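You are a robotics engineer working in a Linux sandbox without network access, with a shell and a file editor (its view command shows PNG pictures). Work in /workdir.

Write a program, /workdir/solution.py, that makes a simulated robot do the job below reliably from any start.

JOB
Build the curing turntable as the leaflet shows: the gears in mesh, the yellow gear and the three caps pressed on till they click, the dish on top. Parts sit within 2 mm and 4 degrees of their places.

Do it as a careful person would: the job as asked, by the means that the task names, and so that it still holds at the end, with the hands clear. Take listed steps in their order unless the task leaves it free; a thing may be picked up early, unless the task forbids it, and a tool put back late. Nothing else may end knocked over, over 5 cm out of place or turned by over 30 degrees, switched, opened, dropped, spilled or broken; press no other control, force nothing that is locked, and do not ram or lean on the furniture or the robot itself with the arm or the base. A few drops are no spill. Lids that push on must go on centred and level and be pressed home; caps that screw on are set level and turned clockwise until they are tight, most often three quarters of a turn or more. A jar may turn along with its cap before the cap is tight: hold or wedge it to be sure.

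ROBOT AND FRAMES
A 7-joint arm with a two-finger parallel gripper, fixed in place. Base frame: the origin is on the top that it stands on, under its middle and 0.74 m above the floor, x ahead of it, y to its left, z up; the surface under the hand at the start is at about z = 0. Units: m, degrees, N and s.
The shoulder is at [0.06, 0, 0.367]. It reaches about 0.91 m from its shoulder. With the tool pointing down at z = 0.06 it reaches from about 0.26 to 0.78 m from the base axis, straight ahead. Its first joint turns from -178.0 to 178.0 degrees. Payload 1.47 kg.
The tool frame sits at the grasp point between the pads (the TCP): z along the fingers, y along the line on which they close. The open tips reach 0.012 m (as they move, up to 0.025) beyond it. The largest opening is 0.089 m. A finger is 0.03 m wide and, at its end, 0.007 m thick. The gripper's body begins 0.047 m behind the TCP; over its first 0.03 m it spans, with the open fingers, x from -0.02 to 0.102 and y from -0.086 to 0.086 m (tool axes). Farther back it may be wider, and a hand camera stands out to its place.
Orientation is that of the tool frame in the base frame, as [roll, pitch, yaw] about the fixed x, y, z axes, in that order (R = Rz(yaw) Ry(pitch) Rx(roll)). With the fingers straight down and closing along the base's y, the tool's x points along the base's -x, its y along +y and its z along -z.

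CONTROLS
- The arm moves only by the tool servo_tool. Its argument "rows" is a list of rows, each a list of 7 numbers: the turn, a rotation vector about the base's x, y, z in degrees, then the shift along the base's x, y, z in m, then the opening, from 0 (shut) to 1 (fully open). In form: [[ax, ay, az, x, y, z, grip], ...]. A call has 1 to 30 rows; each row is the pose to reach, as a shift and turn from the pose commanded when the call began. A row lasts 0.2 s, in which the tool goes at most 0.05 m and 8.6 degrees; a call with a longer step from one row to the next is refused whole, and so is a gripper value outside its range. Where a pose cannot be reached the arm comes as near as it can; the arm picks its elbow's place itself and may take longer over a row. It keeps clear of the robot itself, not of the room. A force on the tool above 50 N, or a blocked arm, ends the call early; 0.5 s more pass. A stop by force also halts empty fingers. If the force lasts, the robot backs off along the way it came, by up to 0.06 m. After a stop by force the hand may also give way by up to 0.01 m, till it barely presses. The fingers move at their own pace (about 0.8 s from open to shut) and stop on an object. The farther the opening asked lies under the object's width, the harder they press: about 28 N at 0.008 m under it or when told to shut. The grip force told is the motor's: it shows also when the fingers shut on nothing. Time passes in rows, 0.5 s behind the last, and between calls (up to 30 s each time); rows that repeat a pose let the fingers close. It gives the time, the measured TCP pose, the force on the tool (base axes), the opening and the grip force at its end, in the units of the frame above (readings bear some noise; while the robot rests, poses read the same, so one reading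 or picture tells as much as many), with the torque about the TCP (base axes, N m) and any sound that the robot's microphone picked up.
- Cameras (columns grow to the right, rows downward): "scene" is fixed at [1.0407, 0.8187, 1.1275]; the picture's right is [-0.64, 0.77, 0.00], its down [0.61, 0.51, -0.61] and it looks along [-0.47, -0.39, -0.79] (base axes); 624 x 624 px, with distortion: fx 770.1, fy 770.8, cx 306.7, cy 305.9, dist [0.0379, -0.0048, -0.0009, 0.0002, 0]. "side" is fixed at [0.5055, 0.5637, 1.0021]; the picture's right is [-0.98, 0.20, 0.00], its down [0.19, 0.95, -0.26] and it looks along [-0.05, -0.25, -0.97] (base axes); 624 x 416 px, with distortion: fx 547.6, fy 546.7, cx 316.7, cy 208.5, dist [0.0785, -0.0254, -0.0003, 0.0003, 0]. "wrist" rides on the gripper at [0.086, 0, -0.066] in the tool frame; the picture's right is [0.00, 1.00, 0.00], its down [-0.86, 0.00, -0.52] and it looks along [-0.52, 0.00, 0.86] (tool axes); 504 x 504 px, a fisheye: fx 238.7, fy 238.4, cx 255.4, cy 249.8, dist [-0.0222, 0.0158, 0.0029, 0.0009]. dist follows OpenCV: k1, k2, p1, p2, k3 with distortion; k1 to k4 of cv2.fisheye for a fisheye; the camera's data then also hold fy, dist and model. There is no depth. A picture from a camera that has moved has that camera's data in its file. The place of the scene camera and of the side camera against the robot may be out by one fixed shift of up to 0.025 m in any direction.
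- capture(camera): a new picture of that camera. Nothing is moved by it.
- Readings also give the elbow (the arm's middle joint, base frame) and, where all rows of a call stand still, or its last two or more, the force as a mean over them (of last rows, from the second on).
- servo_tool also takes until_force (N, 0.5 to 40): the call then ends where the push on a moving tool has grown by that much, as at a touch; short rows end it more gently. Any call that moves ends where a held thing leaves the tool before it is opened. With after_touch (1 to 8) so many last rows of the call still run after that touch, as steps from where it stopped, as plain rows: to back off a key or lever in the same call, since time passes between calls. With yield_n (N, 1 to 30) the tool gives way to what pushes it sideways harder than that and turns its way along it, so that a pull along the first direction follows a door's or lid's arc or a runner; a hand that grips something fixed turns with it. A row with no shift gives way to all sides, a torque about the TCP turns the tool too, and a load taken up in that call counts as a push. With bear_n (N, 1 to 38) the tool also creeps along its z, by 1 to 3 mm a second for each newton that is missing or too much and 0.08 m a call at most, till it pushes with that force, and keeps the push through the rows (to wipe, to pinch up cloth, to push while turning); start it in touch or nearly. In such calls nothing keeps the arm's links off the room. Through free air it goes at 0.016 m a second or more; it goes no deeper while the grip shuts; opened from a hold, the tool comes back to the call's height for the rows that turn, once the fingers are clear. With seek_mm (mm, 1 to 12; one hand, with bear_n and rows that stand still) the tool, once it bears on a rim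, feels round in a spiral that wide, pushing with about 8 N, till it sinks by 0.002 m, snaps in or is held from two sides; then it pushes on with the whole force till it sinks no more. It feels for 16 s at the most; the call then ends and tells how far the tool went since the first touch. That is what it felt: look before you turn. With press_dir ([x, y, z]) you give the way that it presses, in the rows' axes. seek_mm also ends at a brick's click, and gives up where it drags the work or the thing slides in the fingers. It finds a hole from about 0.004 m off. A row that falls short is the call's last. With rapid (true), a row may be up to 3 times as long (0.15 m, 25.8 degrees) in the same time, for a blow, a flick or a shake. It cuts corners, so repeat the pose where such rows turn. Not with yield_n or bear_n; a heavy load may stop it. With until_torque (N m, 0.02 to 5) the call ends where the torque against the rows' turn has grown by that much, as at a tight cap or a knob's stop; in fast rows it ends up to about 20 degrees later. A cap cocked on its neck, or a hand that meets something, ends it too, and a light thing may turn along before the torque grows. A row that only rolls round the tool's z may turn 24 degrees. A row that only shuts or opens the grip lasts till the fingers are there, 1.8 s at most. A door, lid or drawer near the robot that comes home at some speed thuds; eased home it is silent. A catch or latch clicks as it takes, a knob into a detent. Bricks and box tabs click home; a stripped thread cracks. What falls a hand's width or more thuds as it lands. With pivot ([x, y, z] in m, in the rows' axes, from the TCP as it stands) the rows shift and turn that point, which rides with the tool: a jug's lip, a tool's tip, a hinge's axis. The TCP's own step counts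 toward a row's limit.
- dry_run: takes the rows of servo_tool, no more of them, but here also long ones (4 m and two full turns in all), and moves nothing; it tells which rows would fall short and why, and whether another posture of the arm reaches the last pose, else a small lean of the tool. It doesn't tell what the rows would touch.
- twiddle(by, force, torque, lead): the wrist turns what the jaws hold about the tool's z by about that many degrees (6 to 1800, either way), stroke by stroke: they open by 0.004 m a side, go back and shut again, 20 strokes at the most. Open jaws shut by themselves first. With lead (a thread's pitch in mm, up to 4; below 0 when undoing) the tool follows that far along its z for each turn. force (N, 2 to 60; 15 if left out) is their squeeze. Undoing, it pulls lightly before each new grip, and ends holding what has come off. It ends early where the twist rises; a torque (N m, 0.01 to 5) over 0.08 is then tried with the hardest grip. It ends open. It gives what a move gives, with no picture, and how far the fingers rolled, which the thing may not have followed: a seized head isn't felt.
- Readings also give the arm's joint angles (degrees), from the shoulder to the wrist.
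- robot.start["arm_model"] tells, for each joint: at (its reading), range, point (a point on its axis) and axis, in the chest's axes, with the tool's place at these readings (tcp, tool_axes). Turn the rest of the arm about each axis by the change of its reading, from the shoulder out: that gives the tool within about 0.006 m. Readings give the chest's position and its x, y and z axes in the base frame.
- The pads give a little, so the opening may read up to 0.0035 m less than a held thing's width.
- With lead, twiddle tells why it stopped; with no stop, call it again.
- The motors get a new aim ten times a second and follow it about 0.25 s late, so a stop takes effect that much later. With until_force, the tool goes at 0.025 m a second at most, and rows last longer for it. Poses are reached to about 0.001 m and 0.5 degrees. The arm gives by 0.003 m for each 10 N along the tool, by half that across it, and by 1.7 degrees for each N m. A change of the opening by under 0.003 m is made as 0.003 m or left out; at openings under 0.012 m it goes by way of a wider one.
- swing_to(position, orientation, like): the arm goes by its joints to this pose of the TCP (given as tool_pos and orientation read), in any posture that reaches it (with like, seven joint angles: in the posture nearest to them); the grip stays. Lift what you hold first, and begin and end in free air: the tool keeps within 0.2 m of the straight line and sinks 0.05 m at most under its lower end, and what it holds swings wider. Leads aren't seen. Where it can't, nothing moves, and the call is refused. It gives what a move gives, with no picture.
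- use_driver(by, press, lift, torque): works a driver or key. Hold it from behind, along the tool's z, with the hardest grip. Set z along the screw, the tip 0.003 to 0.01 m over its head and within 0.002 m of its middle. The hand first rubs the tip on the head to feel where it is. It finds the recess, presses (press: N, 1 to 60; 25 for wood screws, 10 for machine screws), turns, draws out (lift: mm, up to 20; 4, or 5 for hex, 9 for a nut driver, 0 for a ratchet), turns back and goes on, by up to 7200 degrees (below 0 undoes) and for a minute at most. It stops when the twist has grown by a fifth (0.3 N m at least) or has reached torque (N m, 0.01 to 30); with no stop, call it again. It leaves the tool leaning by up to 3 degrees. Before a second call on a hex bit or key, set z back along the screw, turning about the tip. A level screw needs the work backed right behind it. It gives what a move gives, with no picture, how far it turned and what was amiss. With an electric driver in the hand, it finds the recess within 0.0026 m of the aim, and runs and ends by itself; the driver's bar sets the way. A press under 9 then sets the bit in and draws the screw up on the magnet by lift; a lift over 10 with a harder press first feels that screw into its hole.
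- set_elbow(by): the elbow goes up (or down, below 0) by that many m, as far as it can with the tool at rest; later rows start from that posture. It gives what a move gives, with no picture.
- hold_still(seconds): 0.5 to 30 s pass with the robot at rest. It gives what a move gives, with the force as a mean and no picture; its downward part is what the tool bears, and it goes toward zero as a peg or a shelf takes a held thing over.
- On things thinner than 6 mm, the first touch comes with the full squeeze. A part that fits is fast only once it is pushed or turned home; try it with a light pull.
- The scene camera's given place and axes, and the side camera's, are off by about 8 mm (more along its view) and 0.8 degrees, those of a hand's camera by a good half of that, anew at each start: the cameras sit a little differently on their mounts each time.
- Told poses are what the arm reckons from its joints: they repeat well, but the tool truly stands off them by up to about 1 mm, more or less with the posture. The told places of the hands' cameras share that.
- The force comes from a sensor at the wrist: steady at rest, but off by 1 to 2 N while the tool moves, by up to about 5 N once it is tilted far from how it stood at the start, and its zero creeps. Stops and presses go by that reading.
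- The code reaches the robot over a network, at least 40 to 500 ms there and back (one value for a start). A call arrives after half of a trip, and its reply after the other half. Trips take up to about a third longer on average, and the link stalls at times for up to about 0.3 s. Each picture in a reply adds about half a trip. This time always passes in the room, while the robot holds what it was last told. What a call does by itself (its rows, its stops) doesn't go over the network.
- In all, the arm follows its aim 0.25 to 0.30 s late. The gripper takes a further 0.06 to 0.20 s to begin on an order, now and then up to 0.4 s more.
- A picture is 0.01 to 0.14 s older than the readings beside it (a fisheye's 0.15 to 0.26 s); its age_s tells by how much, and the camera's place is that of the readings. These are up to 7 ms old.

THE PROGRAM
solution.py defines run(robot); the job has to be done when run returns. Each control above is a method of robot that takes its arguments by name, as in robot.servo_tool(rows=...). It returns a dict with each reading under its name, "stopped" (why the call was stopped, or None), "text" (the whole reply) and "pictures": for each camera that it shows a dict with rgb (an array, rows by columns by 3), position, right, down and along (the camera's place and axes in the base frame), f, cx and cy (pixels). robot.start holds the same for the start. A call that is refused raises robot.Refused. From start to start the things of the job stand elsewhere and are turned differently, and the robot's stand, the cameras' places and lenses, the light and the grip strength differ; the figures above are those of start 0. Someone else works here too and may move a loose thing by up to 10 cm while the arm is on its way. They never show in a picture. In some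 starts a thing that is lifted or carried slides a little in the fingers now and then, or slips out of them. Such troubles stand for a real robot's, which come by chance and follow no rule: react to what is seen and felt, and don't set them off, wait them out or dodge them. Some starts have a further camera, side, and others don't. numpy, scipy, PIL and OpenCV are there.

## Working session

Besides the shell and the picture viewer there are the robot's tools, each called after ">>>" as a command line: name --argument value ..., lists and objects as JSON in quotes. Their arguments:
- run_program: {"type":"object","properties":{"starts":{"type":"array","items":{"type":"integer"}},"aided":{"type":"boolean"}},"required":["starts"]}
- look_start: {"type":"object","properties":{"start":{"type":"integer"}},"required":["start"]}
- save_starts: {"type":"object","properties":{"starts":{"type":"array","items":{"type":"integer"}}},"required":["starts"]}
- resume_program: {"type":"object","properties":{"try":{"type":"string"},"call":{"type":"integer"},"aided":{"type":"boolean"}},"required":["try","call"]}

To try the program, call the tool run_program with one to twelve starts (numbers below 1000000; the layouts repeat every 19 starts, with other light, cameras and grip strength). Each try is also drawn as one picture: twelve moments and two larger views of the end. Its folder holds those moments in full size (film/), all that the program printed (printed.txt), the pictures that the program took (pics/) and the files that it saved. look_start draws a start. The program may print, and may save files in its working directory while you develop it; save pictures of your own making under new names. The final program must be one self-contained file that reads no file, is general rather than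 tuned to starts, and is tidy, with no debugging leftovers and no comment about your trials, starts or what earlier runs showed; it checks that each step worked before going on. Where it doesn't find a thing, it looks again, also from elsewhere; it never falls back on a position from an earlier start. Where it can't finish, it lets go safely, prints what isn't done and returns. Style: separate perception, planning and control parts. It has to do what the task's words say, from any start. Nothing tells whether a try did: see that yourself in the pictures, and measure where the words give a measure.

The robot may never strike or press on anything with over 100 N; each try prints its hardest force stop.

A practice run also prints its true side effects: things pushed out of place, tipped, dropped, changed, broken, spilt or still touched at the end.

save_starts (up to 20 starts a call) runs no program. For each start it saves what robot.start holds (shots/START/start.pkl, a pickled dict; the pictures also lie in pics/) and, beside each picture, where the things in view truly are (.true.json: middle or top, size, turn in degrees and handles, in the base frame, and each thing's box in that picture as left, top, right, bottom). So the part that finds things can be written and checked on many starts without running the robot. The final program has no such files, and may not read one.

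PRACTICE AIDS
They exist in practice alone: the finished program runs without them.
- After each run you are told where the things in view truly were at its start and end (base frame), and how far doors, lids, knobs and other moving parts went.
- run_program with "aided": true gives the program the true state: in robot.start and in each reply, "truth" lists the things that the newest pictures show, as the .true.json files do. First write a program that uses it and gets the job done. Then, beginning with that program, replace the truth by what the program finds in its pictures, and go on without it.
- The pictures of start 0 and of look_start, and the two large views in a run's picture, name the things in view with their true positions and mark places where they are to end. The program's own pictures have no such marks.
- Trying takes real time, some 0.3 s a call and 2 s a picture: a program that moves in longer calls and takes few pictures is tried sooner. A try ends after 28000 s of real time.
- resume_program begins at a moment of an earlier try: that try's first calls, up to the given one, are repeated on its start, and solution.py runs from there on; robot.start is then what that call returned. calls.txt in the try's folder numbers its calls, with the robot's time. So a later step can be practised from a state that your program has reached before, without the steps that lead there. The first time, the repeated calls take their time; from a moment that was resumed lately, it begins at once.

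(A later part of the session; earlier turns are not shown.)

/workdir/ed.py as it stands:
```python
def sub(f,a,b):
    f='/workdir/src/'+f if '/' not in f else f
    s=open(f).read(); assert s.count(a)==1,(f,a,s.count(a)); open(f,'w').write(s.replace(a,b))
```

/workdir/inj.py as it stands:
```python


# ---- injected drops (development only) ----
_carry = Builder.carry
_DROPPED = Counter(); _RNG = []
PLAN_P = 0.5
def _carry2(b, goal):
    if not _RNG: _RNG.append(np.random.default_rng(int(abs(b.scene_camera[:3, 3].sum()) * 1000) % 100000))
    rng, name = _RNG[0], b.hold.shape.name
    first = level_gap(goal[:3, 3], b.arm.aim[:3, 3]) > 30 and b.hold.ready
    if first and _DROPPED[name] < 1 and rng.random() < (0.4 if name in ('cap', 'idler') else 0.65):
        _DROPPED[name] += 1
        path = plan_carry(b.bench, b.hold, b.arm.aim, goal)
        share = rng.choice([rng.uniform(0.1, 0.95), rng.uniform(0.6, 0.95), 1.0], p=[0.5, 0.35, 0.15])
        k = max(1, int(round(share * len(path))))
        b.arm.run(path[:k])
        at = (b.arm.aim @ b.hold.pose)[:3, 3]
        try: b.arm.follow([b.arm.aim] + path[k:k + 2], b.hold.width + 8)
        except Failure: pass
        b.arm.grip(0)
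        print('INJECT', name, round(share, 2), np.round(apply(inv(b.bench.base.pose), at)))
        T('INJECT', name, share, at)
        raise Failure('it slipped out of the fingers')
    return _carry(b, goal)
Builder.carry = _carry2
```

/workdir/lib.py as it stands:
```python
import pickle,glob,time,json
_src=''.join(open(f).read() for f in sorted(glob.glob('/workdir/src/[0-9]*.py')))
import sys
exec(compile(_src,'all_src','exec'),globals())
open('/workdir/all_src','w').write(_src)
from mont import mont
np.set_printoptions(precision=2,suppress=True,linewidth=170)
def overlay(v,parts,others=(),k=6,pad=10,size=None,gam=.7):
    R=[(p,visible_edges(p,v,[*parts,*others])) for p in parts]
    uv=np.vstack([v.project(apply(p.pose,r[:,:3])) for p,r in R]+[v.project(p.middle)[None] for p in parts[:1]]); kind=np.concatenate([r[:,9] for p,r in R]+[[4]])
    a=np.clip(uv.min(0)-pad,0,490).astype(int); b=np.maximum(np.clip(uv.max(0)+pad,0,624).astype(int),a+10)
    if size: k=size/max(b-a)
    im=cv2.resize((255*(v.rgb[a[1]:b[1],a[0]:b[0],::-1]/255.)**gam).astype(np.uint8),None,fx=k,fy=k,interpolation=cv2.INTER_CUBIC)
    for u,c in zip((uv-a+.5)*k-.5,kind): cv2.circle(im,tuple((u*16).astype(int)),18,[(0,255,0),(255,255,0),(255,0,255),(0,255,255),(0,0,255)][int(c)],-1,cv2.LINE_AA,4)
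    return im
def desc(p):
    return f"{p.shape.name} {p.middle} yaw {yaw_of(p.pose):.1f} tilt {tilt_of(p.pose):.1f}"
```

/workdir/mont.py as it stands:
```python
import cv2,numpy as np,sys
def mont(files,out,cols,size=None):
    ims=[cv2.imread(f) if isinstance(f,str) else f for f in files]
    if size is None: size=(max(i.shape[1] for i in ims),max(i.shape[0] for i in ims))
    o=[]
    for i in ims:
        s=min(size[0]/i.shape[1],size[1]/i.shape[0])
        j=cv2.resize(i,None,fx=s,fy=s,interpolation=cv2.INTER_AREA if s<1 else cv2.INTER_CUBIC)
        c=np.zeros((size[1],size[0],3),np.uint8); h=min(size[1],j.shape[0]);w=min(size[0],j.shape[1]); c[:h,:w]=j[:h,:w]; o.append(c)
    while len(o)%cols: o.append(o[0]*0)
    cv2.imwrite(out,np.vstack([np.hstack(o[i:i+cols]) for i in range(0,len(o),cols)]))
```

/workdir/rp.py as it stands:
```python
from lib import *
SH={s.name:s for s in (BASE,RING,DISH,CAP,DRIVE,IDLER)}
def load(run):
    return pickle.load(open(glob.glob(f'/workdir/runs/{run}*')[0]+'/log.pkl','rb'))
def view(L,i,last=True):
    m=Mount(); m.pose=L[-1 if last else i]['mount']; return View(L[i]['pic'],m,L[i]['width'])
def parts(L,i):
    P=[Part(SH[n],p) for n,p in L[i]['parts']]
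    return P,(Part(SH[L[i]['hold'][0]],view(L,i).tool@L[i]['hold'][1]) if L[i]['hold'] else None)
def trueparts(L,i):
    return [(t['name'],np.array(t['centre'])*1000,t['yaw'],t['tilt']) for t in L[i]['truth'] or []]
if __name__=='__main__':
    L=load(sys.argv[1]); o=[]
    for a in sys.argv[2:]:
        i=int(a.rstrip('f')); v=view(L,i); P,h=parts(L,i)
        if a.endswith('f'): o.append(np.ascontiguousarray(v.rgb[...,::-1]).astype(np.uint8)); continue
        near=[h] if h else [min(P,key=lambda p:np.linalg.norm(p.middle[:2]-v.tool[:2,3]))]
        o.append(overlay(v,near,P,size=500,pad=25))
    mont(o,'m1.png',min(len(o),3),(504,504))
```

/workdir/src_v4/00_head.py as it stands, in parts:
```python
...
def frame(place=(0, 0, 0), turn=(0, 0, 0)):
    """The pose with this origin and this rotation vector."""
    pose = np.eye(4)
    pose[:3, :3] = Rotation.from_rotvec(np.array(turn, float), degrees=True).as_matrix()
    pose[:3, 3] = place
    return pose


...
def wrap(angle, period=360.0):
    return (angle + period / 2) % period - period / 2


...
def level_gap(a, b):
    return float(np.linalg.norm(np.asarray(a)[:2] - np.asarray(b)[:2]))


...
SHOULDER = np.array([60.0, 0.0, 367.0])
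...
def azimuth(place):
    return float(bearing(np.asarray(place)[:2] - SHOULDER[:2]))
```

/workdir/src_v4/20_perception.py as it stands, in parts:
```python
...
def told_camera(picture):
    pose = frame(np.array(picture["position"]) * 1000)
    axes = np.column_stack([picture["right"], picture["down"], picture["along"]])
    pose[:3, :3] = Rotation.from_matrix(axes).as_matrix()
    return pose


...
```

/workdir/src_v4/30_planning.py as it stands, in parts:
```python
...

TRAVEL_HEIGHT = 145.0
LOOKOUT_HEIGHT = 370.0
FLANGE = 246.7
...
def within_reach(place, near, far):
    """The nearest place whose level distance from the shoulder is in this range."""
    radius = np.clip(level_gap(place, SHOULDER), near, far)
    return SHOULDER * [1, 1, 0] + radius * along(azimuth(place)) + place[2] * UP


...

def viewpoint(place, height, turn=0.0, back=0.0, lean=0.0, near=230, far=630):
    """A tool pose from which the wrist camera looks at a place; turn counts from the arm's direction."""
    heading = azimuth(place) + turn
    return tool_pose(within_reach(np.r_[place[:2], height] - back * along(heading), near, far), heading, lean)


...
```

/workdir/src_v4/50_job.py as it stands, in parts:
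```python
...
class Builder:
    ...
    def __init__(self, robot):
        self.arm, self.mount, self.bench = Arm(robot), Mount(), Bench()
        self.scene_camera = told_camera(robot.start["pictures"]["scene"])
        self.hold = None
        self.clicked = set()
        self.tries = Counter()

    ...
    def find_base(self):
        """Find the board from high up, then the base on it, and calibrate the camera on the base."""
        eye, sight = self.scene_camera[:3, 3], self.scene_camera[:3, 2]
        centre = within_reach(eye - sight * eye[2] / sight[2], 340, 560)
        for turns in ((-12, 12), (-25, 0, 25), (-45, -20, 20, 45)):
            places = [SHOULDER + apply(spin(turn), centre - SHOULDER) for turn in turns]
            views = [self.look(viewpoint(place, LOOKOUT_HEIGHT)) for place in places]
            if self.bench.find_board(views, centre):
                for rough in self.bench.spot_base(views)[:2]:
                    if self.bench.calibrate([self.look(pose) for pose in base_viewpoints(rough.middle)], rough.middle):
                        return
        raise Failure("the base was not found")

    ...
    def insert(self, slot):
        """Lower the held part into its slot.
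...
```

```bash
cd /workdir && cat > t33.py <<'E'
from lib import *
import json,os
R=[]
for s in sorted(map(int,os.listdir('shots'))):
    S=pickle.load(open(f'shots/{s}/start.pkl','rb'))
    T=json.load(open(f'shots/{s}/pics/000_scene.true.json'))
    T=T if isinstance(T,list) else T.get('things',T)
    b=np.array([t for t in T if 'base' in t['name'] or 'motor' in t['name']][0]['centre'])*1000
    out=[]
    for cam in ('scene','side'):
        c=told_camera(S['pictures'][cam]); e,d=c[:3,3],c[:3,2]
        errs=[]
        for h in (0,100,150,200,250):
            ce=e-d*(e[2]-h)/d[2]; errs.append(round(level_gap(ce,b)))
        ce=e-d*(e[2]-(180 if cam=='scene' else 0))/d[2]
        out+= [cam,e.round(),errs,round(wrap(azimuth(ce)-azimuth(b))),round(level_gap(ce,SHOULDER))]
    tp=np.array(S['tool_pos'])*1000
    print(s,*out,'tool',round(wrap(azimuth(tp)-azimuth(b))))
E
python t33.py; python - <<'E'
import sys; sys.path.insert(0,'/workdir')
from mont import mont
import cv2
mont([cv2.imread(f'/workdir/shots/{s}/pics/000_{c}.png') for s in (99,211) for c in ('scene','wrist','side')],'/workdir/m1.png',3,(504,504))
E
```

```text
0 scene [1041.  819. 1128.] [51, 76, 109, 144, 181] 6 552 side [ 505.  564. 1002.] [68, 94, 107, 120, 133] 3 496 tool 10
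1 scene [  534. -1136.   622.] [163, 31, 76, 149, 225] 2 556 side [ 627. -404.  980.] [61, 92, 109, 125, 142] 5 485 tool 29
2 scene [ 750. -773.  864.] [152, 146, 157, 177, 201] 19 516 side [ 833. -320. 1317.] [119, 153, 171, 189, 207] 15 440 tool 20
3 scene [  879. -1209.   789.] [201, 47, 31, 108, 185] 1 528 side [ 622. -365. 1307.] [90, 56, 40, 27, 20] -11 457 tool -47
4 scene [-154.  883.  623.] [220, 111, 115, 163, 229] 12 462 side [ 492.  574. 1029.] [154, 173, 183, 194, 204] -1 502 tool -1
5 scene [ 563. -931.  693.] [46, 88, 135, 184, 233] 3 542 side [ 495. -342.  981.] [92, 107, 114, 122, 130] 13 408 tool -27
6 scene [775. 734. 906.] [39, 29, 62, 95, 128] 2 545 side [ 342.  327. 1064.] [72, 64, 60, 57, 54] 3 534 tool 46
7 scene [ 1009. -1114.   934.] [158, 100, 119, 160, 211] 14 537 side [ 634. -496. 1012.] [103, 119, 130, 143, 156] 13 429 tool 34
8 scene [-308.  825.  490.] [211, 133, 198, 289, 389] 29 502 side [ 350.  720. 1352.] [94, 121, 135, 149, 163] 12 425 tool 17
9 scene [1109. -183.  676.] [100, 135, 181, 234, 289] 6 489 side [ 698.  141. 1015.] [147, 166, 177, 188, 199] 21 367 tool -4
10 scene [1030. -140.  780.] [78, 92, 125, 163, 204] 6 458 side [ 574.  233. 1011.] [116, 136, 146, 156, 167] 17 367 tool 32
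11 scene [ 586. -923.  843.] [50, 90, 121, 154, 188] 6 590 side [ 826. -550. 1268.] [47, 87, 108, 129, 151] 2 503 tool 18
12 scene [ 707. -720.  803.] [105, 69, 84, 115, 151] 11 433 side [ 601. -100.  972.] [112, 143, 158, 173, 188] 17 387 tool -10
13 scene [ 475. -803.  854.] [74, 36, 51, 79, 110] 2 465 side [ 718. -297. 1355.] [78, 95, 105, 115, 127] 11 379 tool 31
14 scene [865. 140. 587.] [170, 96, 144, 215, 294] 22 504 side [ 412. -444. 1015.] [141, 144, 145, 147, 149] 17 484 tool -8
15 scene [  820. -1082.  1068.] [40, 90, 130, 172, 215] 7 547 side [ 653. -433.  970.] [99, 130, 146, 163, 179] 6 493 tool 45
16 scene [ 542. -995.  627.] [71, 67, 129, 192, 256] -3 541 side [ 509. -446.  990.] [34, 56, 68, 80, 91] 3 402 tool -45
17 scene [  705. -1219.   875.] [114, 46, 92, 151, 212] -8 511 side [ 377. -372. 1030.] [27, 30, 32, 34, 37] 3 416 tool 45
18 scene [973. -63. 886.] [110, 92, 105, 129, 158] 12 390 side [ 673.  267. 1394.] [88, 110, 122, 134, 146] 14 335 tool 20
99 scene [-184.  996.  332.] [852, 328, 94, 224, 482] 13 444 side [ 545.  529. 1031.] [102, 126, 139, 152, 165] -2 450 tool -1
200 scene [1012.  -94.  811.] [81, 95, 123, 157, 194] 8 449 side [ 402.  -37. 1024.] [121, 111, 106, 100, 95] 13 404 tool 43
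201 scene [ 612. -914.  843.] [49, 85, 117, 151, 186] 6 585 side [ 654. -280.  966.] [57, 87, 105, 123, 142] 4 506 tool 51
202 scene [ 745. -645.  830.] [91, 81, 101, 129, 162] 13 438 side [ 331. -453. 1365.] [125, 118, 115, 113, 111] 17 407 tool 29
203 scene [ 730. -979. 1099.] [137, 72, 60, 73, 102] 7 435 side [ 543. -385. 1030.] [94, 104, 110, 117, 124] 13 421 tool 48
204 scene [  470. -1073.   642.] [163, 99, 117, 159, 212] 8 577 side [ 746. -410. 1307.] [102, 130, 145, 160, 176] 13 454 tool 19
205 scene [ 628. -939.  798.] [44, 101, 141, 183, 225] 6 561 side [ 525. -406. 1006.] [121, 137, 146, 154, 162] 8 507 tool 35
206 scene [ 644. -992.  668.] [74, 54, 118, 182, 246] -3 531 side [ 314. -437. 1393.] [98, 97, 97, 97, 97] 6 463 tool 14
207 scene [ 524. -804.  851.] [69, 44, 64, 94, 126] -7 463 side [ 657. -207. 1336.] [52, 21, 7, 10, 24] -7 380 tool -10
208 scene [1055.   26.  830.] [114, 98, 119, 152, 190] 13 405 side [ 726.  310. 1376.] [80, 107, 121, 136, 150] 14 323 tool -1
209 scene [ 37. 619. 832.] [107, 89, 99, 119, 146] 11 501 side [632. 458. 991.] [90, 108, 118, 128, 138] 7 503 tool -27
210 scene [ 811.  110. 1133.] [144, 111, 112, 124, 145] 9 526 side [ 636. -458.  978.] [86, 112, 126, 141, 157] 3 521 tool 3
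211 scene [951. 220. 441.] [258, 79, 184, 316, 452] 31 495 side [ 655. -434. 1009.] [146, 167, 179, 192, 205] 18 446 tool 21
212 scene [  574. -1033.   719.] [132, 17, 42, 100, 158] 0 529 side [ 576. -371.  999.] [25, 46, 60, 75, 90] 0 477 tool 40
213 scene [1029.  642. 1192.] [35, 84, 115, 148, 181] 0 484 side [ 427.  677. 1006.] [69, 108, 127, 146, 165] 6 405 tool 50
214 scene [ 611. -756.  830.] [65, 117, 146, 175, 205] 7 534 side [ 674. -312. 1298.] [54, 83, 97, 112, 126] 7 402 tool 26
215 scene [915. 621. 866.] [35, 38, 74, 111, 147] -1 562 side [ 570.  656. 1362.] [46, 69, 81, 93, 106] 0 511 tool 29
216 scene [ 562. -986.  797.] [135, 79, 83, 110, 147] 9 526 side [ 534. -457. 1042.] [109, 122, 130, 138, 146] 14 455 tool 49
217 scene [848. 517. 884.] [92, 81, 95, 117, 144] 6 486 side [ 382.  679. 1364.] [105, 127, 139, 151, 163] 13 434 tool -7
218 scene [1184.  -33. 1149.] [129, 164, 189, 217, 246] 14 466 side [634. 353. 990.] [120, 156, 174, 192, 210] 19 342 tool 43
```

View /workdir/m1.png

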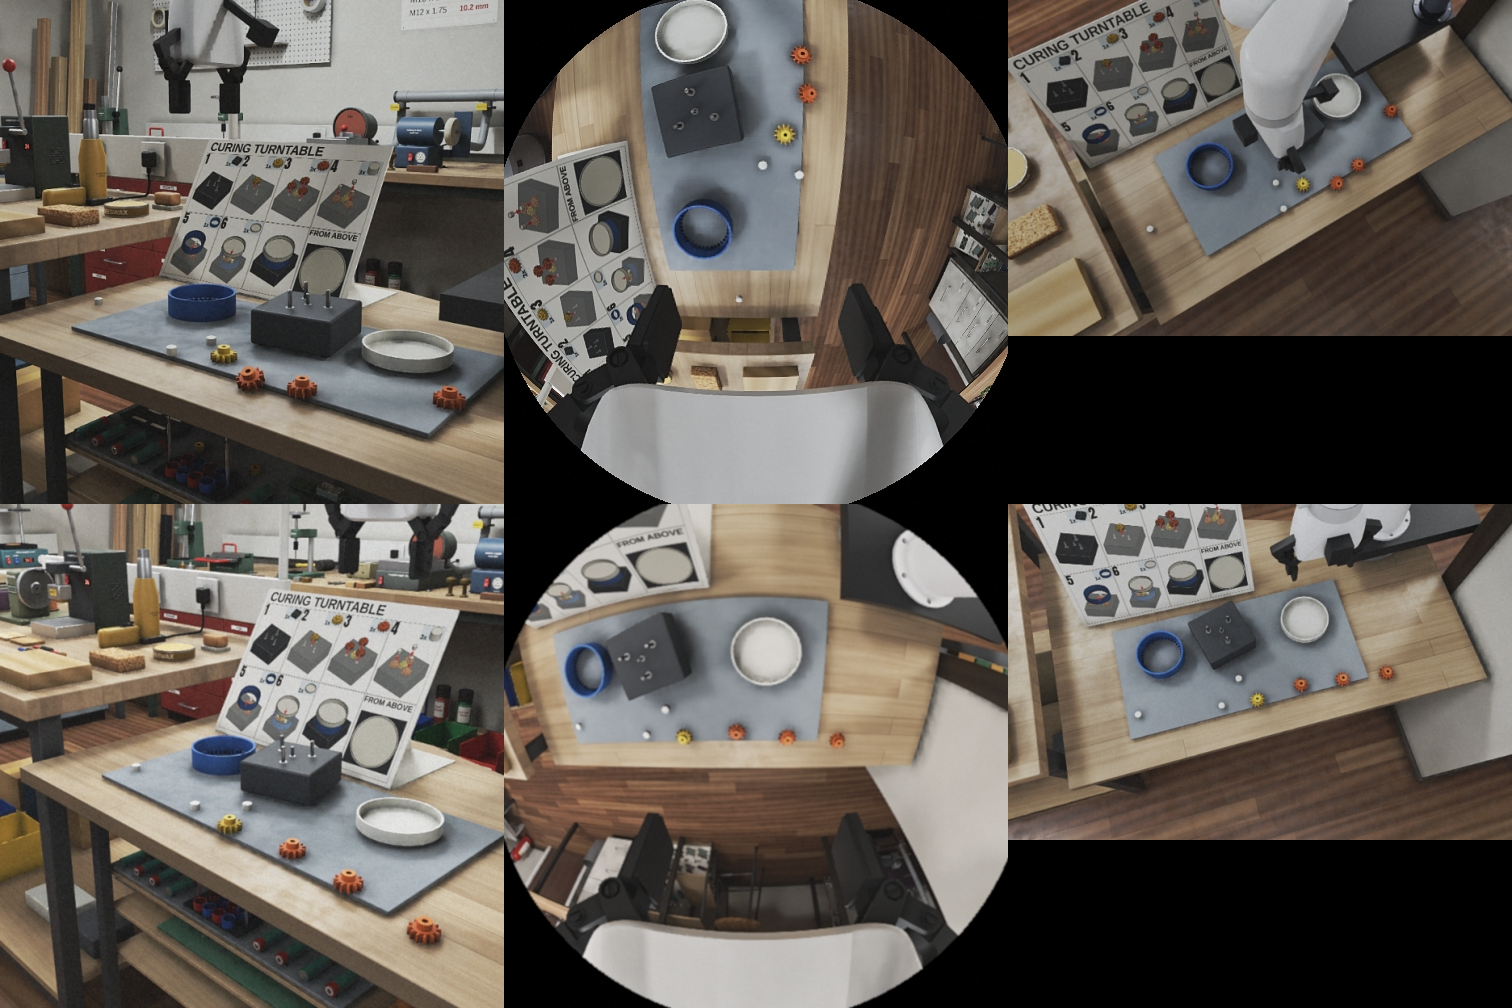

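```bash
cd /workdir && python - <<'E'
from ed import sub
sub('50_job.py','''        self.scene_camera = told_camera(robot.start["pictures"]["scene"])
''','''        self.hints = work_hints(told_camera(robot.start["pictures"]["scene"]), self.arm.pose)
''')
sub('50_job.py','''        eye, sight = self.scene_camera[:3, 3], self.scene_camera[:3, 2]
        centre = within_reach(eye - sight * eye[2] / sight[2], 340, 560)
        for turns in ((-12, 12), (-25, 0, 25), (-45, -20, 20, 45)):
''','''        for turns, centre in product(((-12, 12), (-25, 0, 25), (-45, -20, 20, 45)), self.hints):
''')
sub('30_planning.py','''def viewpoint(place''','''def work_hints(scene_camera, tool):
    """Where to look for the work: where the scene camera's axis passes at working height, and where the hand is."""
    eye, sight = scene_camera[:3, 3], scene_camera[:3, 2]
    watched = eye + sight * np.clip((WORKING_HEIGHT - eye[2]) / min(sight[2], -0.01), 0, np.linalg.norm(eye))
    return [within_reach(place * [1, 1, 0], 420, 560) for place in (watched, tool[:3, 3])]


def viewpoint(place''')
sub('30_planning.py','''TRAVEL_HEIGHT = 145.0
''','''WORKING_HEIGHT = 110.0
TRAVEL_HEIGHT = 145.0
''')
E
cat > t33.py <<'E'
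from lib import *
import json,os
o=[]
for s in sorted(map(int,os.listdir('shots'))):
    S=pickle.load(open(f'shots/{s}/start.pkl','rb'))
    T=json.load(open(f'shots/{s}/pics/000_scene.true.json'))
    T=T if isinstance(T,list) else T.get('things',T)
    b=np.array([t for t in T if 'base' in t['name'] or 'motor' in t['name']][0]['centre'])*1000
    h=work_hints(told_camera(S['pictures']['scene']),frame(np.array(S['tool_pos'])*1000))[0]
    o.append((s,round(wrap(azimuth(h)-azimuth(b))),round(level_gap(h,SHOULDER)),round(level_gap(h,b))))
print(o)
E
python t33.py; sed -i 's/b.scene_camera\[:3, 3\].sum()/b.hints[0].sum()/' inj.py; cat runs/021_start98/printed.txt | head -40; grep -n "leant" runs/021_start98/trace.txt | head -3
```

```text
[(0, 6, 499, 83), (1, 4, 450, 31), (2, 18, 463, 148), (3, -2, 423, 32), (4, -2, 455, 107), (5, 4, 472, 97), (6, 2, 499, 36), (7, 13, 451, 101), (8, 12, 497, 142), (9, 10, 420, 152), (10, 8, 420, 117), (11, 6, 540, 96), (12, 11, 420, 93), (13, 4, 421, 37), (14, 9, 527, 101), (15, 7, 486, 97), (16, 0, 455, 79), (17, -7, 424, 52), (18, 15, 420, 156), (99, -19, 440, 159), (200, 10, 420, 122), (201, 6, 534, 91), (202, 12, 420, 102), (203, 10, 420, 71), (204, 11, 493, 100), (205, 6, 500, 108), (206, -1, 443, 67), (207, -6, 420, 48), (208, 16, 420, 160), (209, 5, 512, 90), (210, 4, 544, 110), (211, 9, 513, 93), (212, 0, 448, 6), (213, 2, 438, 90), (214, 7, 490, 122), (215, 0, 511, 46), (216, 10, 461, 78), (217, 9, 442, 83), (218, 16, 420, 169)]
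drive gear: it has been moved
INJECT drive gear 0.46 [  10. -100.   39.]
drive gear: it slipped out of the fingers
INJECT idler 0.79 [30. 47. 91.]
idler: it slipped out of the fingers
INJECT cap 0.72 [-10. -72.  61.]
cap: it slipped out of the fingers
['the wrist leant on something, up to 46 N', 'stopped in row 12: the arm was blocked (hand on something outside); the commanded pose is now the measured one']
cap: the arm was stopped on its way
['the wrist leant on something, up to 6 N']
['the wrist leant on something, up to 40 N']
['the wrist leant on something, up to 36 N', 'stopped in row 6: the arm was blocked (hand on something outside); the commanded pose is now the measured one']
cap: the arm was stopped on its way
['the wrist leant on something, up to 9 N']
['the wrist leant on something, up to 9 N']
['the wrist leant on something, up to 43 N', 'stopped in row 6: the arm was blocked (hand on something outside); the commanded pose is now the measured one']
cap: the arm was stopped on its way
['the wrist leant on something, up to 10 N']
['the wrist leant on something, up to 54 N', 'stopped in row 3: the arm was blocked (hand on something outside); the commanded pose is now the measured one']
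cap: the arm was stopped on its way
['the wrist leant on something, up to 21 N']
['the wrist leant on something, up to 59 N']
['the wrist leant on something, up to 44 N', 'stopped in row 6: the arm was blocked (hand on something outside); the commanded pose is now the measured one']
cap: the arm was stopped on its way
['the wrist leant on something, up to 6 N']
['the wrist leant on something, up to 26 N']
['the wrist leant on something, up to 53 N', 'stopped in row 6: the arm was blocked (hand on something outside); the commanded pose is now the measured one']
cap: the arm was stopped on its way
Stopped (the arm was stopped on its way).  Not done: cap, cap, ring, dish.
['the wrist leant on something, up to 37 N', 'stopped in row 6: the arm was blocked (hand on something outside); the commanded pose is now the measured one']
pictures 97 calls 436 cpu 229 elbow 53
514:        #419 784.3 [ 337.1 -592.8   54.9] F [ 0.6  0.6 -0.5] T [-0.14, 0.01, -0.12] w13.6 the wrist leant on something, up to 46 N stopped in row 12: the arm was blocked (hand on something outside); the commanded pose is now the measured one
521:    #420 785.4 [ 337.2 -592.8   54.7] F [ 0.6  0.6 -0.4] T [-0.12, 0.0, -0.11] w13.6 the wrist leant on something, up to 6 N
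525:        #421 793.6 [ 336.8 -593.    52.2] F [ 0.4  0.7 -0.7] T [-0.15, 0.04, -0.07] w13.6 the wrist leant on something, up to 40 N
```

```bash
cd /workdir && n=$(grep -n "leant" runs/021_start98/trace.txt | head -1 | cut -d: -f1); sed -n "$((n-45)),$((n+14))p" runs/021_start98/trace.txt | cut -c1-330; ls runs/021_start98 runs/021_start98/film
```

```text
    > hover  cap@2
      < plan_fitting [ 233.2 -429.6  106.4] h-148 l0
      #378 685.5 [ 262.1 -480.9   96.4] F [ 0.2  0.6 -0.3] T [-0.08, 0.03, 0.0] w13.6
      #379 687.2 [ 256.5 -470.1  115.4] F [ 0.5  0.2 -0.4] T [-0.03, 0.08, 0.01] w22.0
      #380 688.8 [ 256.6 -470.3  115.5] F [ 0.5  0.2 -0.4] T [-0.04, 0.09, 0.0] w0.0
      INJECT cap 0.7213848397493424 [ 261.73 -481.48   69.02]
      ! hover Failure('it slipped out of the fingers')
    ! insert Failure('it slipped out of the fingers')
  ! install Failure('it slipped out of the fingers')
> recover 
  > free_hand 
    #381 689.9 [ 256.6 -470.2  115.5] F [ 0.5  0.2 -0.4] T [-0.05, 0.08, 0.01] w0.0
  > locate_base 
      < fit (v86, v87, v88) base[ 254.6 -408.7   46.5] y13.9 t0.0 0.75
    < track_base (v86, v87, v88) base[ 254.6 -408.7   46.5] y13.9 t0.0 True
  < locate_base (v86, v87, v88)
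  > survey  (v86, v87, v88)
    < fit (v86, v87, v88, v89, v90, v91, v92) board[ 250.6 -412.6    4. ] y90.7 t0.0 0.85
    < candidates (ring[ 214.6 -588.6   24.5] y0.0 t0.0)
    < fit (v86, v87, v88, v89, v90, v91, v92) ring[ 212.6 -587.9   24.5] y0.0 t0.0 0.69
    < candidates (dish[ 206.6 -236.6   19.5] y0.0 t0.0)
    < fit (v86, v87, v88, v89, v90, v91, v92) dish[ 208.7 -237.4   19.5] y0.0 t0.0 0.78
    < candidates (cap[ 150.6 -665.1   13.5] y0.0 t0.0, cap[ 243.1 -485.1   13.5] y0.0 t0.0)
    < best_fit (0.71, idler[ 232.8 -429.4   70.6] y45.2 t0.2)
  < seated True
    < best_fit (0.69, idler[ 283.3 -417.    70.6] y-45.2 t0.3)
  < seated True
> install  cap@2
  > fetch  cap
    > take  cap[ 243.1 -485.1   13.5] y0.0 t0.0
      > inspect  cap[ 243.1 -485.1   13.5] y0.0 t0.0
          < best_fit (0.76, cap[ 240.8 -483.5   14.8] y2.1 t0.0)
          < fit (v93, v94) cap[ 240.9 -483.3   13.5] y2.1 t0.0 0.75
        < examine 1.12
        < orient True
      < plan_grasp ([ 244.7 -495.7   35.4] h-73 l5, hold[-11.48   0.    17.48] ax[ 0.09 -0.    1.  ] NOT READY)
      #413 768.3 [ 245.4 -497.4   60. ] F [ 0.1  0.9 -0.3] T [-0.13, 0.02, 0.0] w25.9
      < fit (v95) cap[ 240.4 -483.1   14.7] y2.1 t179.9 0.76
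      #415 771.0 [ 244.  -495.5   36.3] F [ 0.5  0.4 -0.1] T [-0.07, 0.07, 0.0] w25.9
      #416 772.6 [ 244.  -495.5   36.5] F [0.5 0.4 0.1] T [-0.06, 0.05, 0.0] w13.6
      < fit (v96) cap[ 240.3 -483.3   14.7] y2.1 t179.4 0.70
    > set_down 
      < plan_set_down [ 337.  -593.3   37.7] h-65 l59
      > carry  [ 337.  -593.3   37.7] h-65 l59
        #418 781.2 [ 336.9 -593.2   83.2] F [ 0.9  0.6 -0.1] T [-0.1, 0.14, -0.03] w13.6
        #419 784.3 [ 337.1 -592.8   54.9] F [ 0.6  0.6 -0.5] T [-0.14, 0.01, -0.12] w13.6 the wrist leant on something, up to 46 N stopped in row 12: the arm was blocked (hand on something outside); the commanded pose is now the measured one
        ! carry Failure('the arm was stopped on its way')
      ! set_down Failure('the arm was stopped on its way')
    ! fetch Failure('the arm was stopped on its way')
  ! install Failure('the arm was stopped on its way')
> recover 
  > free_hand 
    #420 785.4 [ 337.2 -592.8   54.7] F [ 0.6  0.6 -0.4] T [-0.12, 0.0, -0.11] w13.6 the wrist leant on something, up to 6 N
    > set_down 
      < plan_set_down [ 337.  -593.3   37.7] h-65 l59
      > carry  [ 337.  -593.3   37.7] h-65 l59
        #421 793.6 [ 336.8 -593.    52.2] F [ 0.4  0.7 -0.7] T [-0.15, 0.04, -0.07] w13.6 the wrist leant on something, up to 40 N
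        #422 795.5 [ 335.8 -592.7   49.5] F [ 0.7  0.6 -0.4] T [-0.11, 0.03, -0.13] w13.6 the wrist leant on something, up to 36 N stopped in row 6: the arm was blocked (hand on something outside); the commanded pose is now the measured one
        ! carry Failure('the arm was stopped on its way')
      ! set_down Failure('the arm was stopped on its way')
runs/021_start98:
calls.txt
film
film.png
log.pkl
pics
printed.txt
solution.py
trace.txt

runs/021_start98/film:
00_0s.png
01_27s.png
02_57s.png
03_92s.png
04_133s.png
05_165s.png
06_212s.png
07_285s.png
08_355s.png
09_518s.png
10_669s.png
11_844s.png
```

View /workdir/runs/021_start98/film.png

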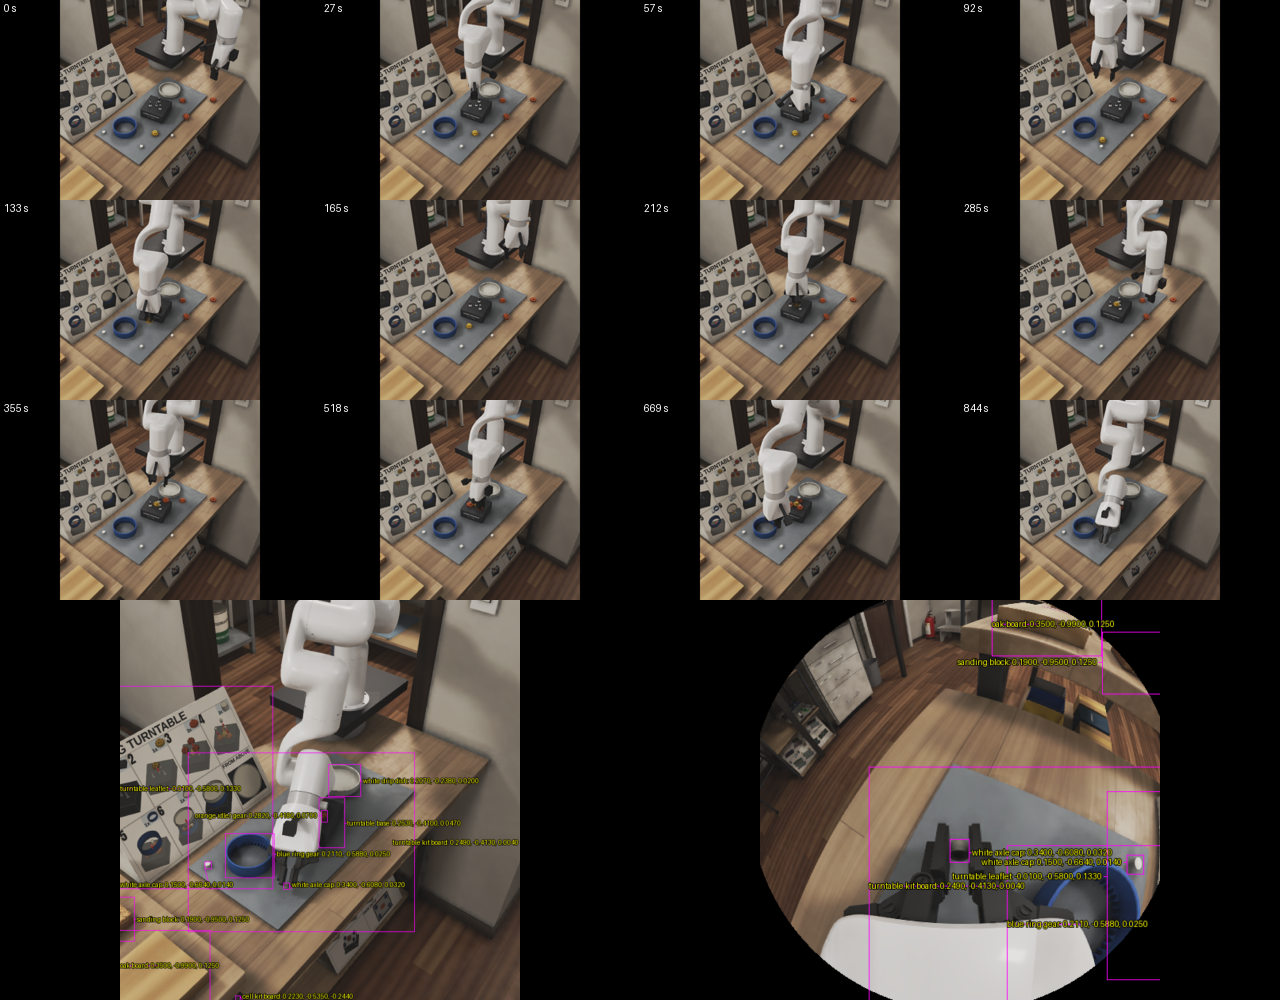

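```bash
cd /workdir && cat room.py | head -30; python - <<'E'
import json
T=json.load(open('/workdir/shots/212/pics/000_scene.true.json'))
T=T if isinstance(T,list) else T.get('things',T)
for t in T: print(t['name'],t.get('centre'),t.get('size'),t.get('yaw'),t.get('tilt'))
E
```

```text
import pickle,json,numpy as np,cv2
from mont import mont
def projr(p,X):
    R=np.array([p['right'],p['down'],p['along']]); Y=(X-p['position'])@R.T
    x,y=Y[...,0]/Y[...,2],Y[...,1]/Y[...,2]; k1,k2,p1,p2,k3=p['dist']; r2=x*x+y*y; g=1+r2*(k1+r2*(k2+r2*k3))
    return np.stack([p['cx']+p['f']*(x*g+2*p1*x*y+p2*(r2+2*x*x)),p['cy']+p['fy']*(y*g+p1*(r2+2*y*y)+2*p2*x*y)],-1)
def truth(i):
    T={}
    for cam in ('scene','wrist','side'):
        for x in json.load(open(f'/workdir/shots/{i}/pics/000_{cam}.true.json'))['things']: T[(x['name'],tuple(x['centre']))]=x
    return list(T.values())
if __name__=='__main__':
  o=[]
  for i,cam,z in ((0,'scene',0),(0,'side',0.11),(9,'scene',0),(9,'scene',.1),(13,'scene',0),(13,'scene',.1)):
    s=pickle.load(open(f'shots/{i}/start.pkl','rb')); p=s['pictures'][cam]
    b=[x for x in truth(i) if 'kit' in x['name']][0]; a=np.radians(b['yaw']+180); U=np.array([np.cos(a),np.sin(a),0]); Vv=np.array([-U[1],U[0],0])
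    u=np.linspace(-.6,.6,720); v=np.linspace(.3,-.45,450)
    X=np.r_[b['centre'][:2],z]+u[None,:,None]*U+v[:,None,None]*Vv
    uv=projr(p,X).astype(np.float32); im=cv2.remap(p['rgb'][...,::-1].copy(),uv[...,0],uv[...,1],cv2.INTER_LINEAR)
    for k in range(0,720,60): cv2.line(im,(k,0),(k,450),(0,255,0) if k==360 else (0,130,0),1)
    for k in range(0,450,60): cv2.line(im,(0,k),(720,k),(0,255,0) if k==180 else (0,130,0),1)
    r=-np.array(b['centre']); print(i,r@U,r@Vv,b['yaw']); cv2.circle(im,(int((r@U+.6)*600),int((.3-r@Vv)*600)),5,(0,0,255),-1)
    o.append(im)
  mont(o,'m1.png',2)
turntable base [0.253, -0.409, 0.047] [0.118, 0.118, 0.077] 14.0 0
orange idler gear [0.388, -0.341, 0.016] [0.034, 0.034, 0.018] -49.0 29
orange idler gear [0.305, -0.257, 0.017] [0.034, 0.034, 0.018] -132.0 0
orange idler gear [0.422, -0.141, 0.009] [0.034, 0.034, 0.018] 131.0 0
blue ring gear [0.211, -0.588, 0.025] [0.108, 0.108, 0.033] 91.0 0
white drip dish [0.207, -0.238, 0.02] [0.114, 0.114, 0.023] 91.0 0
yellow drive gear [0.335, -0.522, 0.017] [0.034, 0.034, 0.018] 91.0 0
white axle cap [0.401, -0.477, 0.007] [0.014, 0.014, 0.011] -87.0 90
white axle cap [0.336, -0.618, 0.014] [0.014, 0.014, 0.011] 91.0 0
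white axle cap [0.149, -0.663, 0.014] [0.014, 0.014, 0.011] -105.0 0
turntable kit board [0.249, -0.412, 0.004] [0.56, 0.27, 0.008] 91.0 0
```

```bash
cd /workdir && for r in 104 107 102 95; do echo == $r; cat runs/021_start$r/printed.txt | cut -c1-150 | uniq -c | tail -12; n=$(grep -n "no room\|not found" runs/021_start$r/trace.txt | head -1 | cut -d: -f1); sed -n "$((n-14)),$((n))p" runs/021_start$r/trace.txt | cut -c1-230; done; grep -m1 -o "joints allow[^\\]*" runs/021_start104/calls.txt; python - <<'E'
import pickle
S=pickle.load(open('/workdir/shots/0/start.pkl','rb'))
for j in S['arm_model']['joints'] if isinstance(S['arm_model'],dict) and 'joints' in S['arm_model'] else [S['arm_model']]: print(j)
print(S['text'])
E
```

```text
== 104
      1 INJECT drive gear 0.82 [  8. -52.  77.]
      1 drive gear: it slipped out of the fingers
      1 INJECT idler 0.82 [ 21. -11.  91.]
      1 idler: it slipped out of the fingers
      1 INJECT cap 0.62 [ 22. -35.  89.]
      1 cap: it slipped out of the fingers
      6 cap: there is no room to take it
      1 Stopped (there is no room to take it).  Not done: cap, ring, dish.
      1 pictures 148 calls 601 cpu 292 elbow 50
  < seated True
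    < best_fit (0.79, idler[359.2 -47.2  70.2] y-17.9 t0.5)
  < seated True
    < best_fit (0.82, idler[348.3   3.6  70.3] y-48.2 t0.3)
  < seated True
> install  cap@1
  > fetch  cap
    > take  cap[414.8 -24.8  13.5] y0.0 t0.0
      > inspect  cap[414.8 -24.8  13.5] y0.0 t0.0
          < best_fit (0.49, cap[413.9 -25.4  18. ] y-11.6 t0.0)
          < best_fit (0.83, cap[412.7 -25.3  15.2] y19.1 t90.0)
        < examine 1.22
        < orient False
        < orient True
      ! take Failure('there is no room to take it')
== 107
      1 idler: it slipped out of the fingers
      1 INJECT cap 0.44 [ 19. -73.  61.]
      1 cap: it slipped out of the fingers
      1 cap: there is no room to take it
      1 cap: it has been moved
      6 cap: there is no room to take it
      1 Stopped (there is no room to take it).  Not done: cap, ring, dish.
      1 pictures 145 calls 602 cpu 225 elbow 61
  < seated True
    < best_fit (0.79, idler[ 264.1 -337.1   70.5] y4.4 t0.2)
  < seated True
    < best_fit (0.81, idler[ 264.2 -284.9   70.5] y-85.9 t0.0)
  < seated True
> install  cap@1
  > fetch  cap
    > take  cap[ 321.6 -285.8   13.5] y0.0 t0.0
      > inspect  cap[ 321.6 -285.8   13.5] y0.0 t0.0
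          < best_fit (0.48, cap[ 320.7 -285.5   16.2] y-1.3 t0.0)
          < best_fit (0.88, cap[ 319.7 -285.    15.2] y-42.8 t90.0)
        < examine 1.29
        < orient False
        < orient False
      ! take Failure('there is no room to take it')
== 102
      1 INJECT drive gear 1.0 [ 0.  0. 90.]
      1 drive gear: it slipped out of the fingers
      1 INJECT idler 0.79 [ 30. -55.  64.]
      1 idler: it slipped out of the fingers
      1 INJECT cap 0.88 [-6. 20. 89.]
      1 cap: it slipped out of the fingers
      1 cap: the fingers met something beside it
      1 INJECT ring 0.78 [-36.   2. 105.]
      1 ring: it slipped out of the fingers
      6 ring: there is no room to take it
      1 Stopped (there is no room to take it).  Not done: ring, dish.
      1 pictures 159 calls 686 cpu 331 elbow 170
  < locate_base (v105, v106, v107)
  > survey  (v105, v106, v107)
    < fit (v105, v106, v107, v108, v109, v110, v111) board[ 269.1 -411.4    4. ] y90.0 t0.0 0.90
    < candidates (ring[ 245.3 -509.    60.2] y13.1 t50.9)
    < fit (v105, v106, v107, v108, v109, v110, v111) ring[ 245.3 -509.    60.3] y13.1 t50.9 0.75
    < candidates (dish[ 229.1 -235.4   19.5] y0.0 t0.0)
    < fit (v105, v106, v107, v108, v109, v110, v111) dish[ 229.  -236.    19.5] y0.0 t0.0 0.80
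> install  ring@0
  > fetch  ring
    > take  ring[ 245.3 -509.    60.3] y13.1 t50.9
      > inspect  ring[ 245.3 -509.    60.3] y13.1 t50.9
          < best_fit (0.74, ring[ 244.8 -508.2   60.6] y12.9 t49.9)
          < best_fit (0.34, ring[ 241.2 -497.    60.8] y-0.2 t8.7)
        < examine 1.65
      ! take Failure('there is no room to take it')
== 95
      1 drive gear: it slipped out of the fingers
      1 idler: it has been moved
      1 INJECT cap 0.93 [ 0. 30. 89.]
      1 cap: it slipped out of the fingers
      1 INJECT dish 0.82 [ 44.   6. 109.]
      1 dish: it slipped out of the fingers
      6 dish: it was not found
      1 Stopped (it was not found).  Not done: dish.
      1 pictures 185 calls 748 cpu 334 elbow 160
      < fit (v95, v96, v97) base[419.3 243.5  46.5] y-178.1 t0.0 0.71
    < track_base (v95, v96, v97) base[419.3 243.5  46.5] y-178.1 t0.0 True
  < locate_base (v95, v96, v97)
  > survey  (v95, v96, v97)
    < fit (v95, v96, v97, v98, v99, v100, v101) board[418.9 263.7   4. ] y1.6 t0.0 0.88
    < candidates ()
    < fit (v95, v96, v97, v98, v99, v100, v101, v102, v103, v104, v105) board[418.8 263.5   4. ] y1.6 t0.0 0.90
    < candidates ()
    < fit (v95, v96, v97, v98, v99, v100, v101, v102, v103, v104, v105, v106, v107, v108, v109) board[418.7 263.6   4. ] y1.6 t0.0 0.90
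    < candidates ()
    < best_fit (0.61, ring[419.7 243.4  77.1] y49.0 t0.3)
  < seated True
> install  dish@0
  > fetch  dish
    ! fetch Failure('it was not found')
{'at': [38.74, -6.83, 5.4, 131.47, 0.85, 55.25, -136.33], 'range': [[-175.0, 175.0], [-116.0, 118.0], [-175.0, 175.0], [-3.0, 181.0], [-175.0, 175.0], [-95.0, 178.0], [-175.0, 175.0]], 'point': [[0.06, 0.0, 0.0], [0.06, 0.0, 0.0], [0.0328, -0.0218, 0.291], [0.0702, 0.0145, 0.2972], [0.3052, 0.2402, 0.1661], [0.3052, 0.2402, 0.1661], [0.3602, 0.2928, 0.0692]], 'axis': [[0.0, 0.0, 1.0], [-0.6258, 0.78, 0.0], [-0.0928, -0.0744, 0.9929], [-0.6959, 0.7181, -0.0112], [0.595, 0.5678, -0.5689], [-0.6898, 0.724, 0.0011], [0.0003, 0.0018, -1.0]], 'slides': [False, False, False, False, False, False, False], 'tcp': [0.3603, 0.293, -0.0806], 'tool_axes': [[-1.0, 0.0011, -0.0003], [0.001, 1.0, 0.0018], [0.0003, 0.0018, -1.0]]}
clock: 0.0
tool_pos: [0.3601, 0.2931, 0.2865]
orientation: [179.9, 0.0, 180.0]
contact_force: [0.0, 0.0, 0.0]
wrist_torque: [0.0, 0.0, 0.0]
width: 0.0887
gripper_force: 0.0
joint angles: [38.7, -6.8, 5.4, 131.5, 0.9, 55.2, -136.3]
elbow: [0.07, 0.015, 0.6641]
chest position: [-0.0001, 0.0, 0.3669]
chest axes: [[1.0, 0.0004, 0.0], [-0.0004, 1.0, 0.0], [0.0, 0.0, 1.0]]
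```

```bash
cd /workdir && cat t24.py; cat tru.py; python tru.py 021_start95 dish 90 110 | tail -4; python rp.py 021_start95 95f 96f 97f 98f 99f 100f
```

```text
from t8 import *
def truth(L,i,n): return [(np.round(np.array(x['centre'])*1000).tolist(),x['tilt']) for x in L[i]['truth'] or [] if n in x['name']]
for a in sys.argv[1:]:
    r,i=a.split(':'); i=int(i); L=load(r); B,_=bench(L,i+3); B.loose=[]; V=[view(L,k) for k in range(i,i+7)]
    t0=time.time(); s,p=fit_anyhow(V,DISH,B.base.middle,BASE.radius+DISH.radius,B.parts)
    print(r,round(s/DISH.clear,2),desc(p),truth(L,i+1,'dish'),round(time.time()-t0,1))
    t0=time.time(); s2,p2=fit_anyhow(V[:3],DISH,p.middle,25,B.parts); print('   close',round(s2/DISH.clear,2),desc(p2),round(time.time()-t0,1))
    if s>0.4:
        B.loose=[p]; t0=time.time(); g=plan_grasp(B,p); t1=time.time(); B.loose=[]
        if not g: print('NONE'); continue
        tool,hold=g; goal=plan_set_down(B,hold,tool); t2=time.time()
        print('   ',hold.ready,tool[:3,3],round(roll_of(tool)),round(180-tilt_of(tool)),hold.pose[:3,3],'->',goal is not None and (goal[:3,3],round(roll_of(goal)),round(180-tilt_of(goal)),'part tilt',round(tilt_of(goal@hold.pose))),np.diff([t0,t1,t2]))
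import pickle,numpy as np,sys,glob
L=pickle.load(open(f'/workdir/runs/{sys.argv[1]}/log.pkl','rb')); a,b=(int(x) for x in sys.argv[3:5]) if len(sys.argv)>3 else (0,999)
last=None
for i,l in enumerate(L):
    t=[(*np.round(np.array(x['centre'])*1000).astype(int).tolist(),x['tilt']) for x in l['truth'] or [] if sys.argv[2] in x['name']]
    if t!=last and t and a<=i<=b: print(i,t)
    last=t or last
94 [(246, 218, 20, 0)]
95 [(349, 237, 63, 69)]
```

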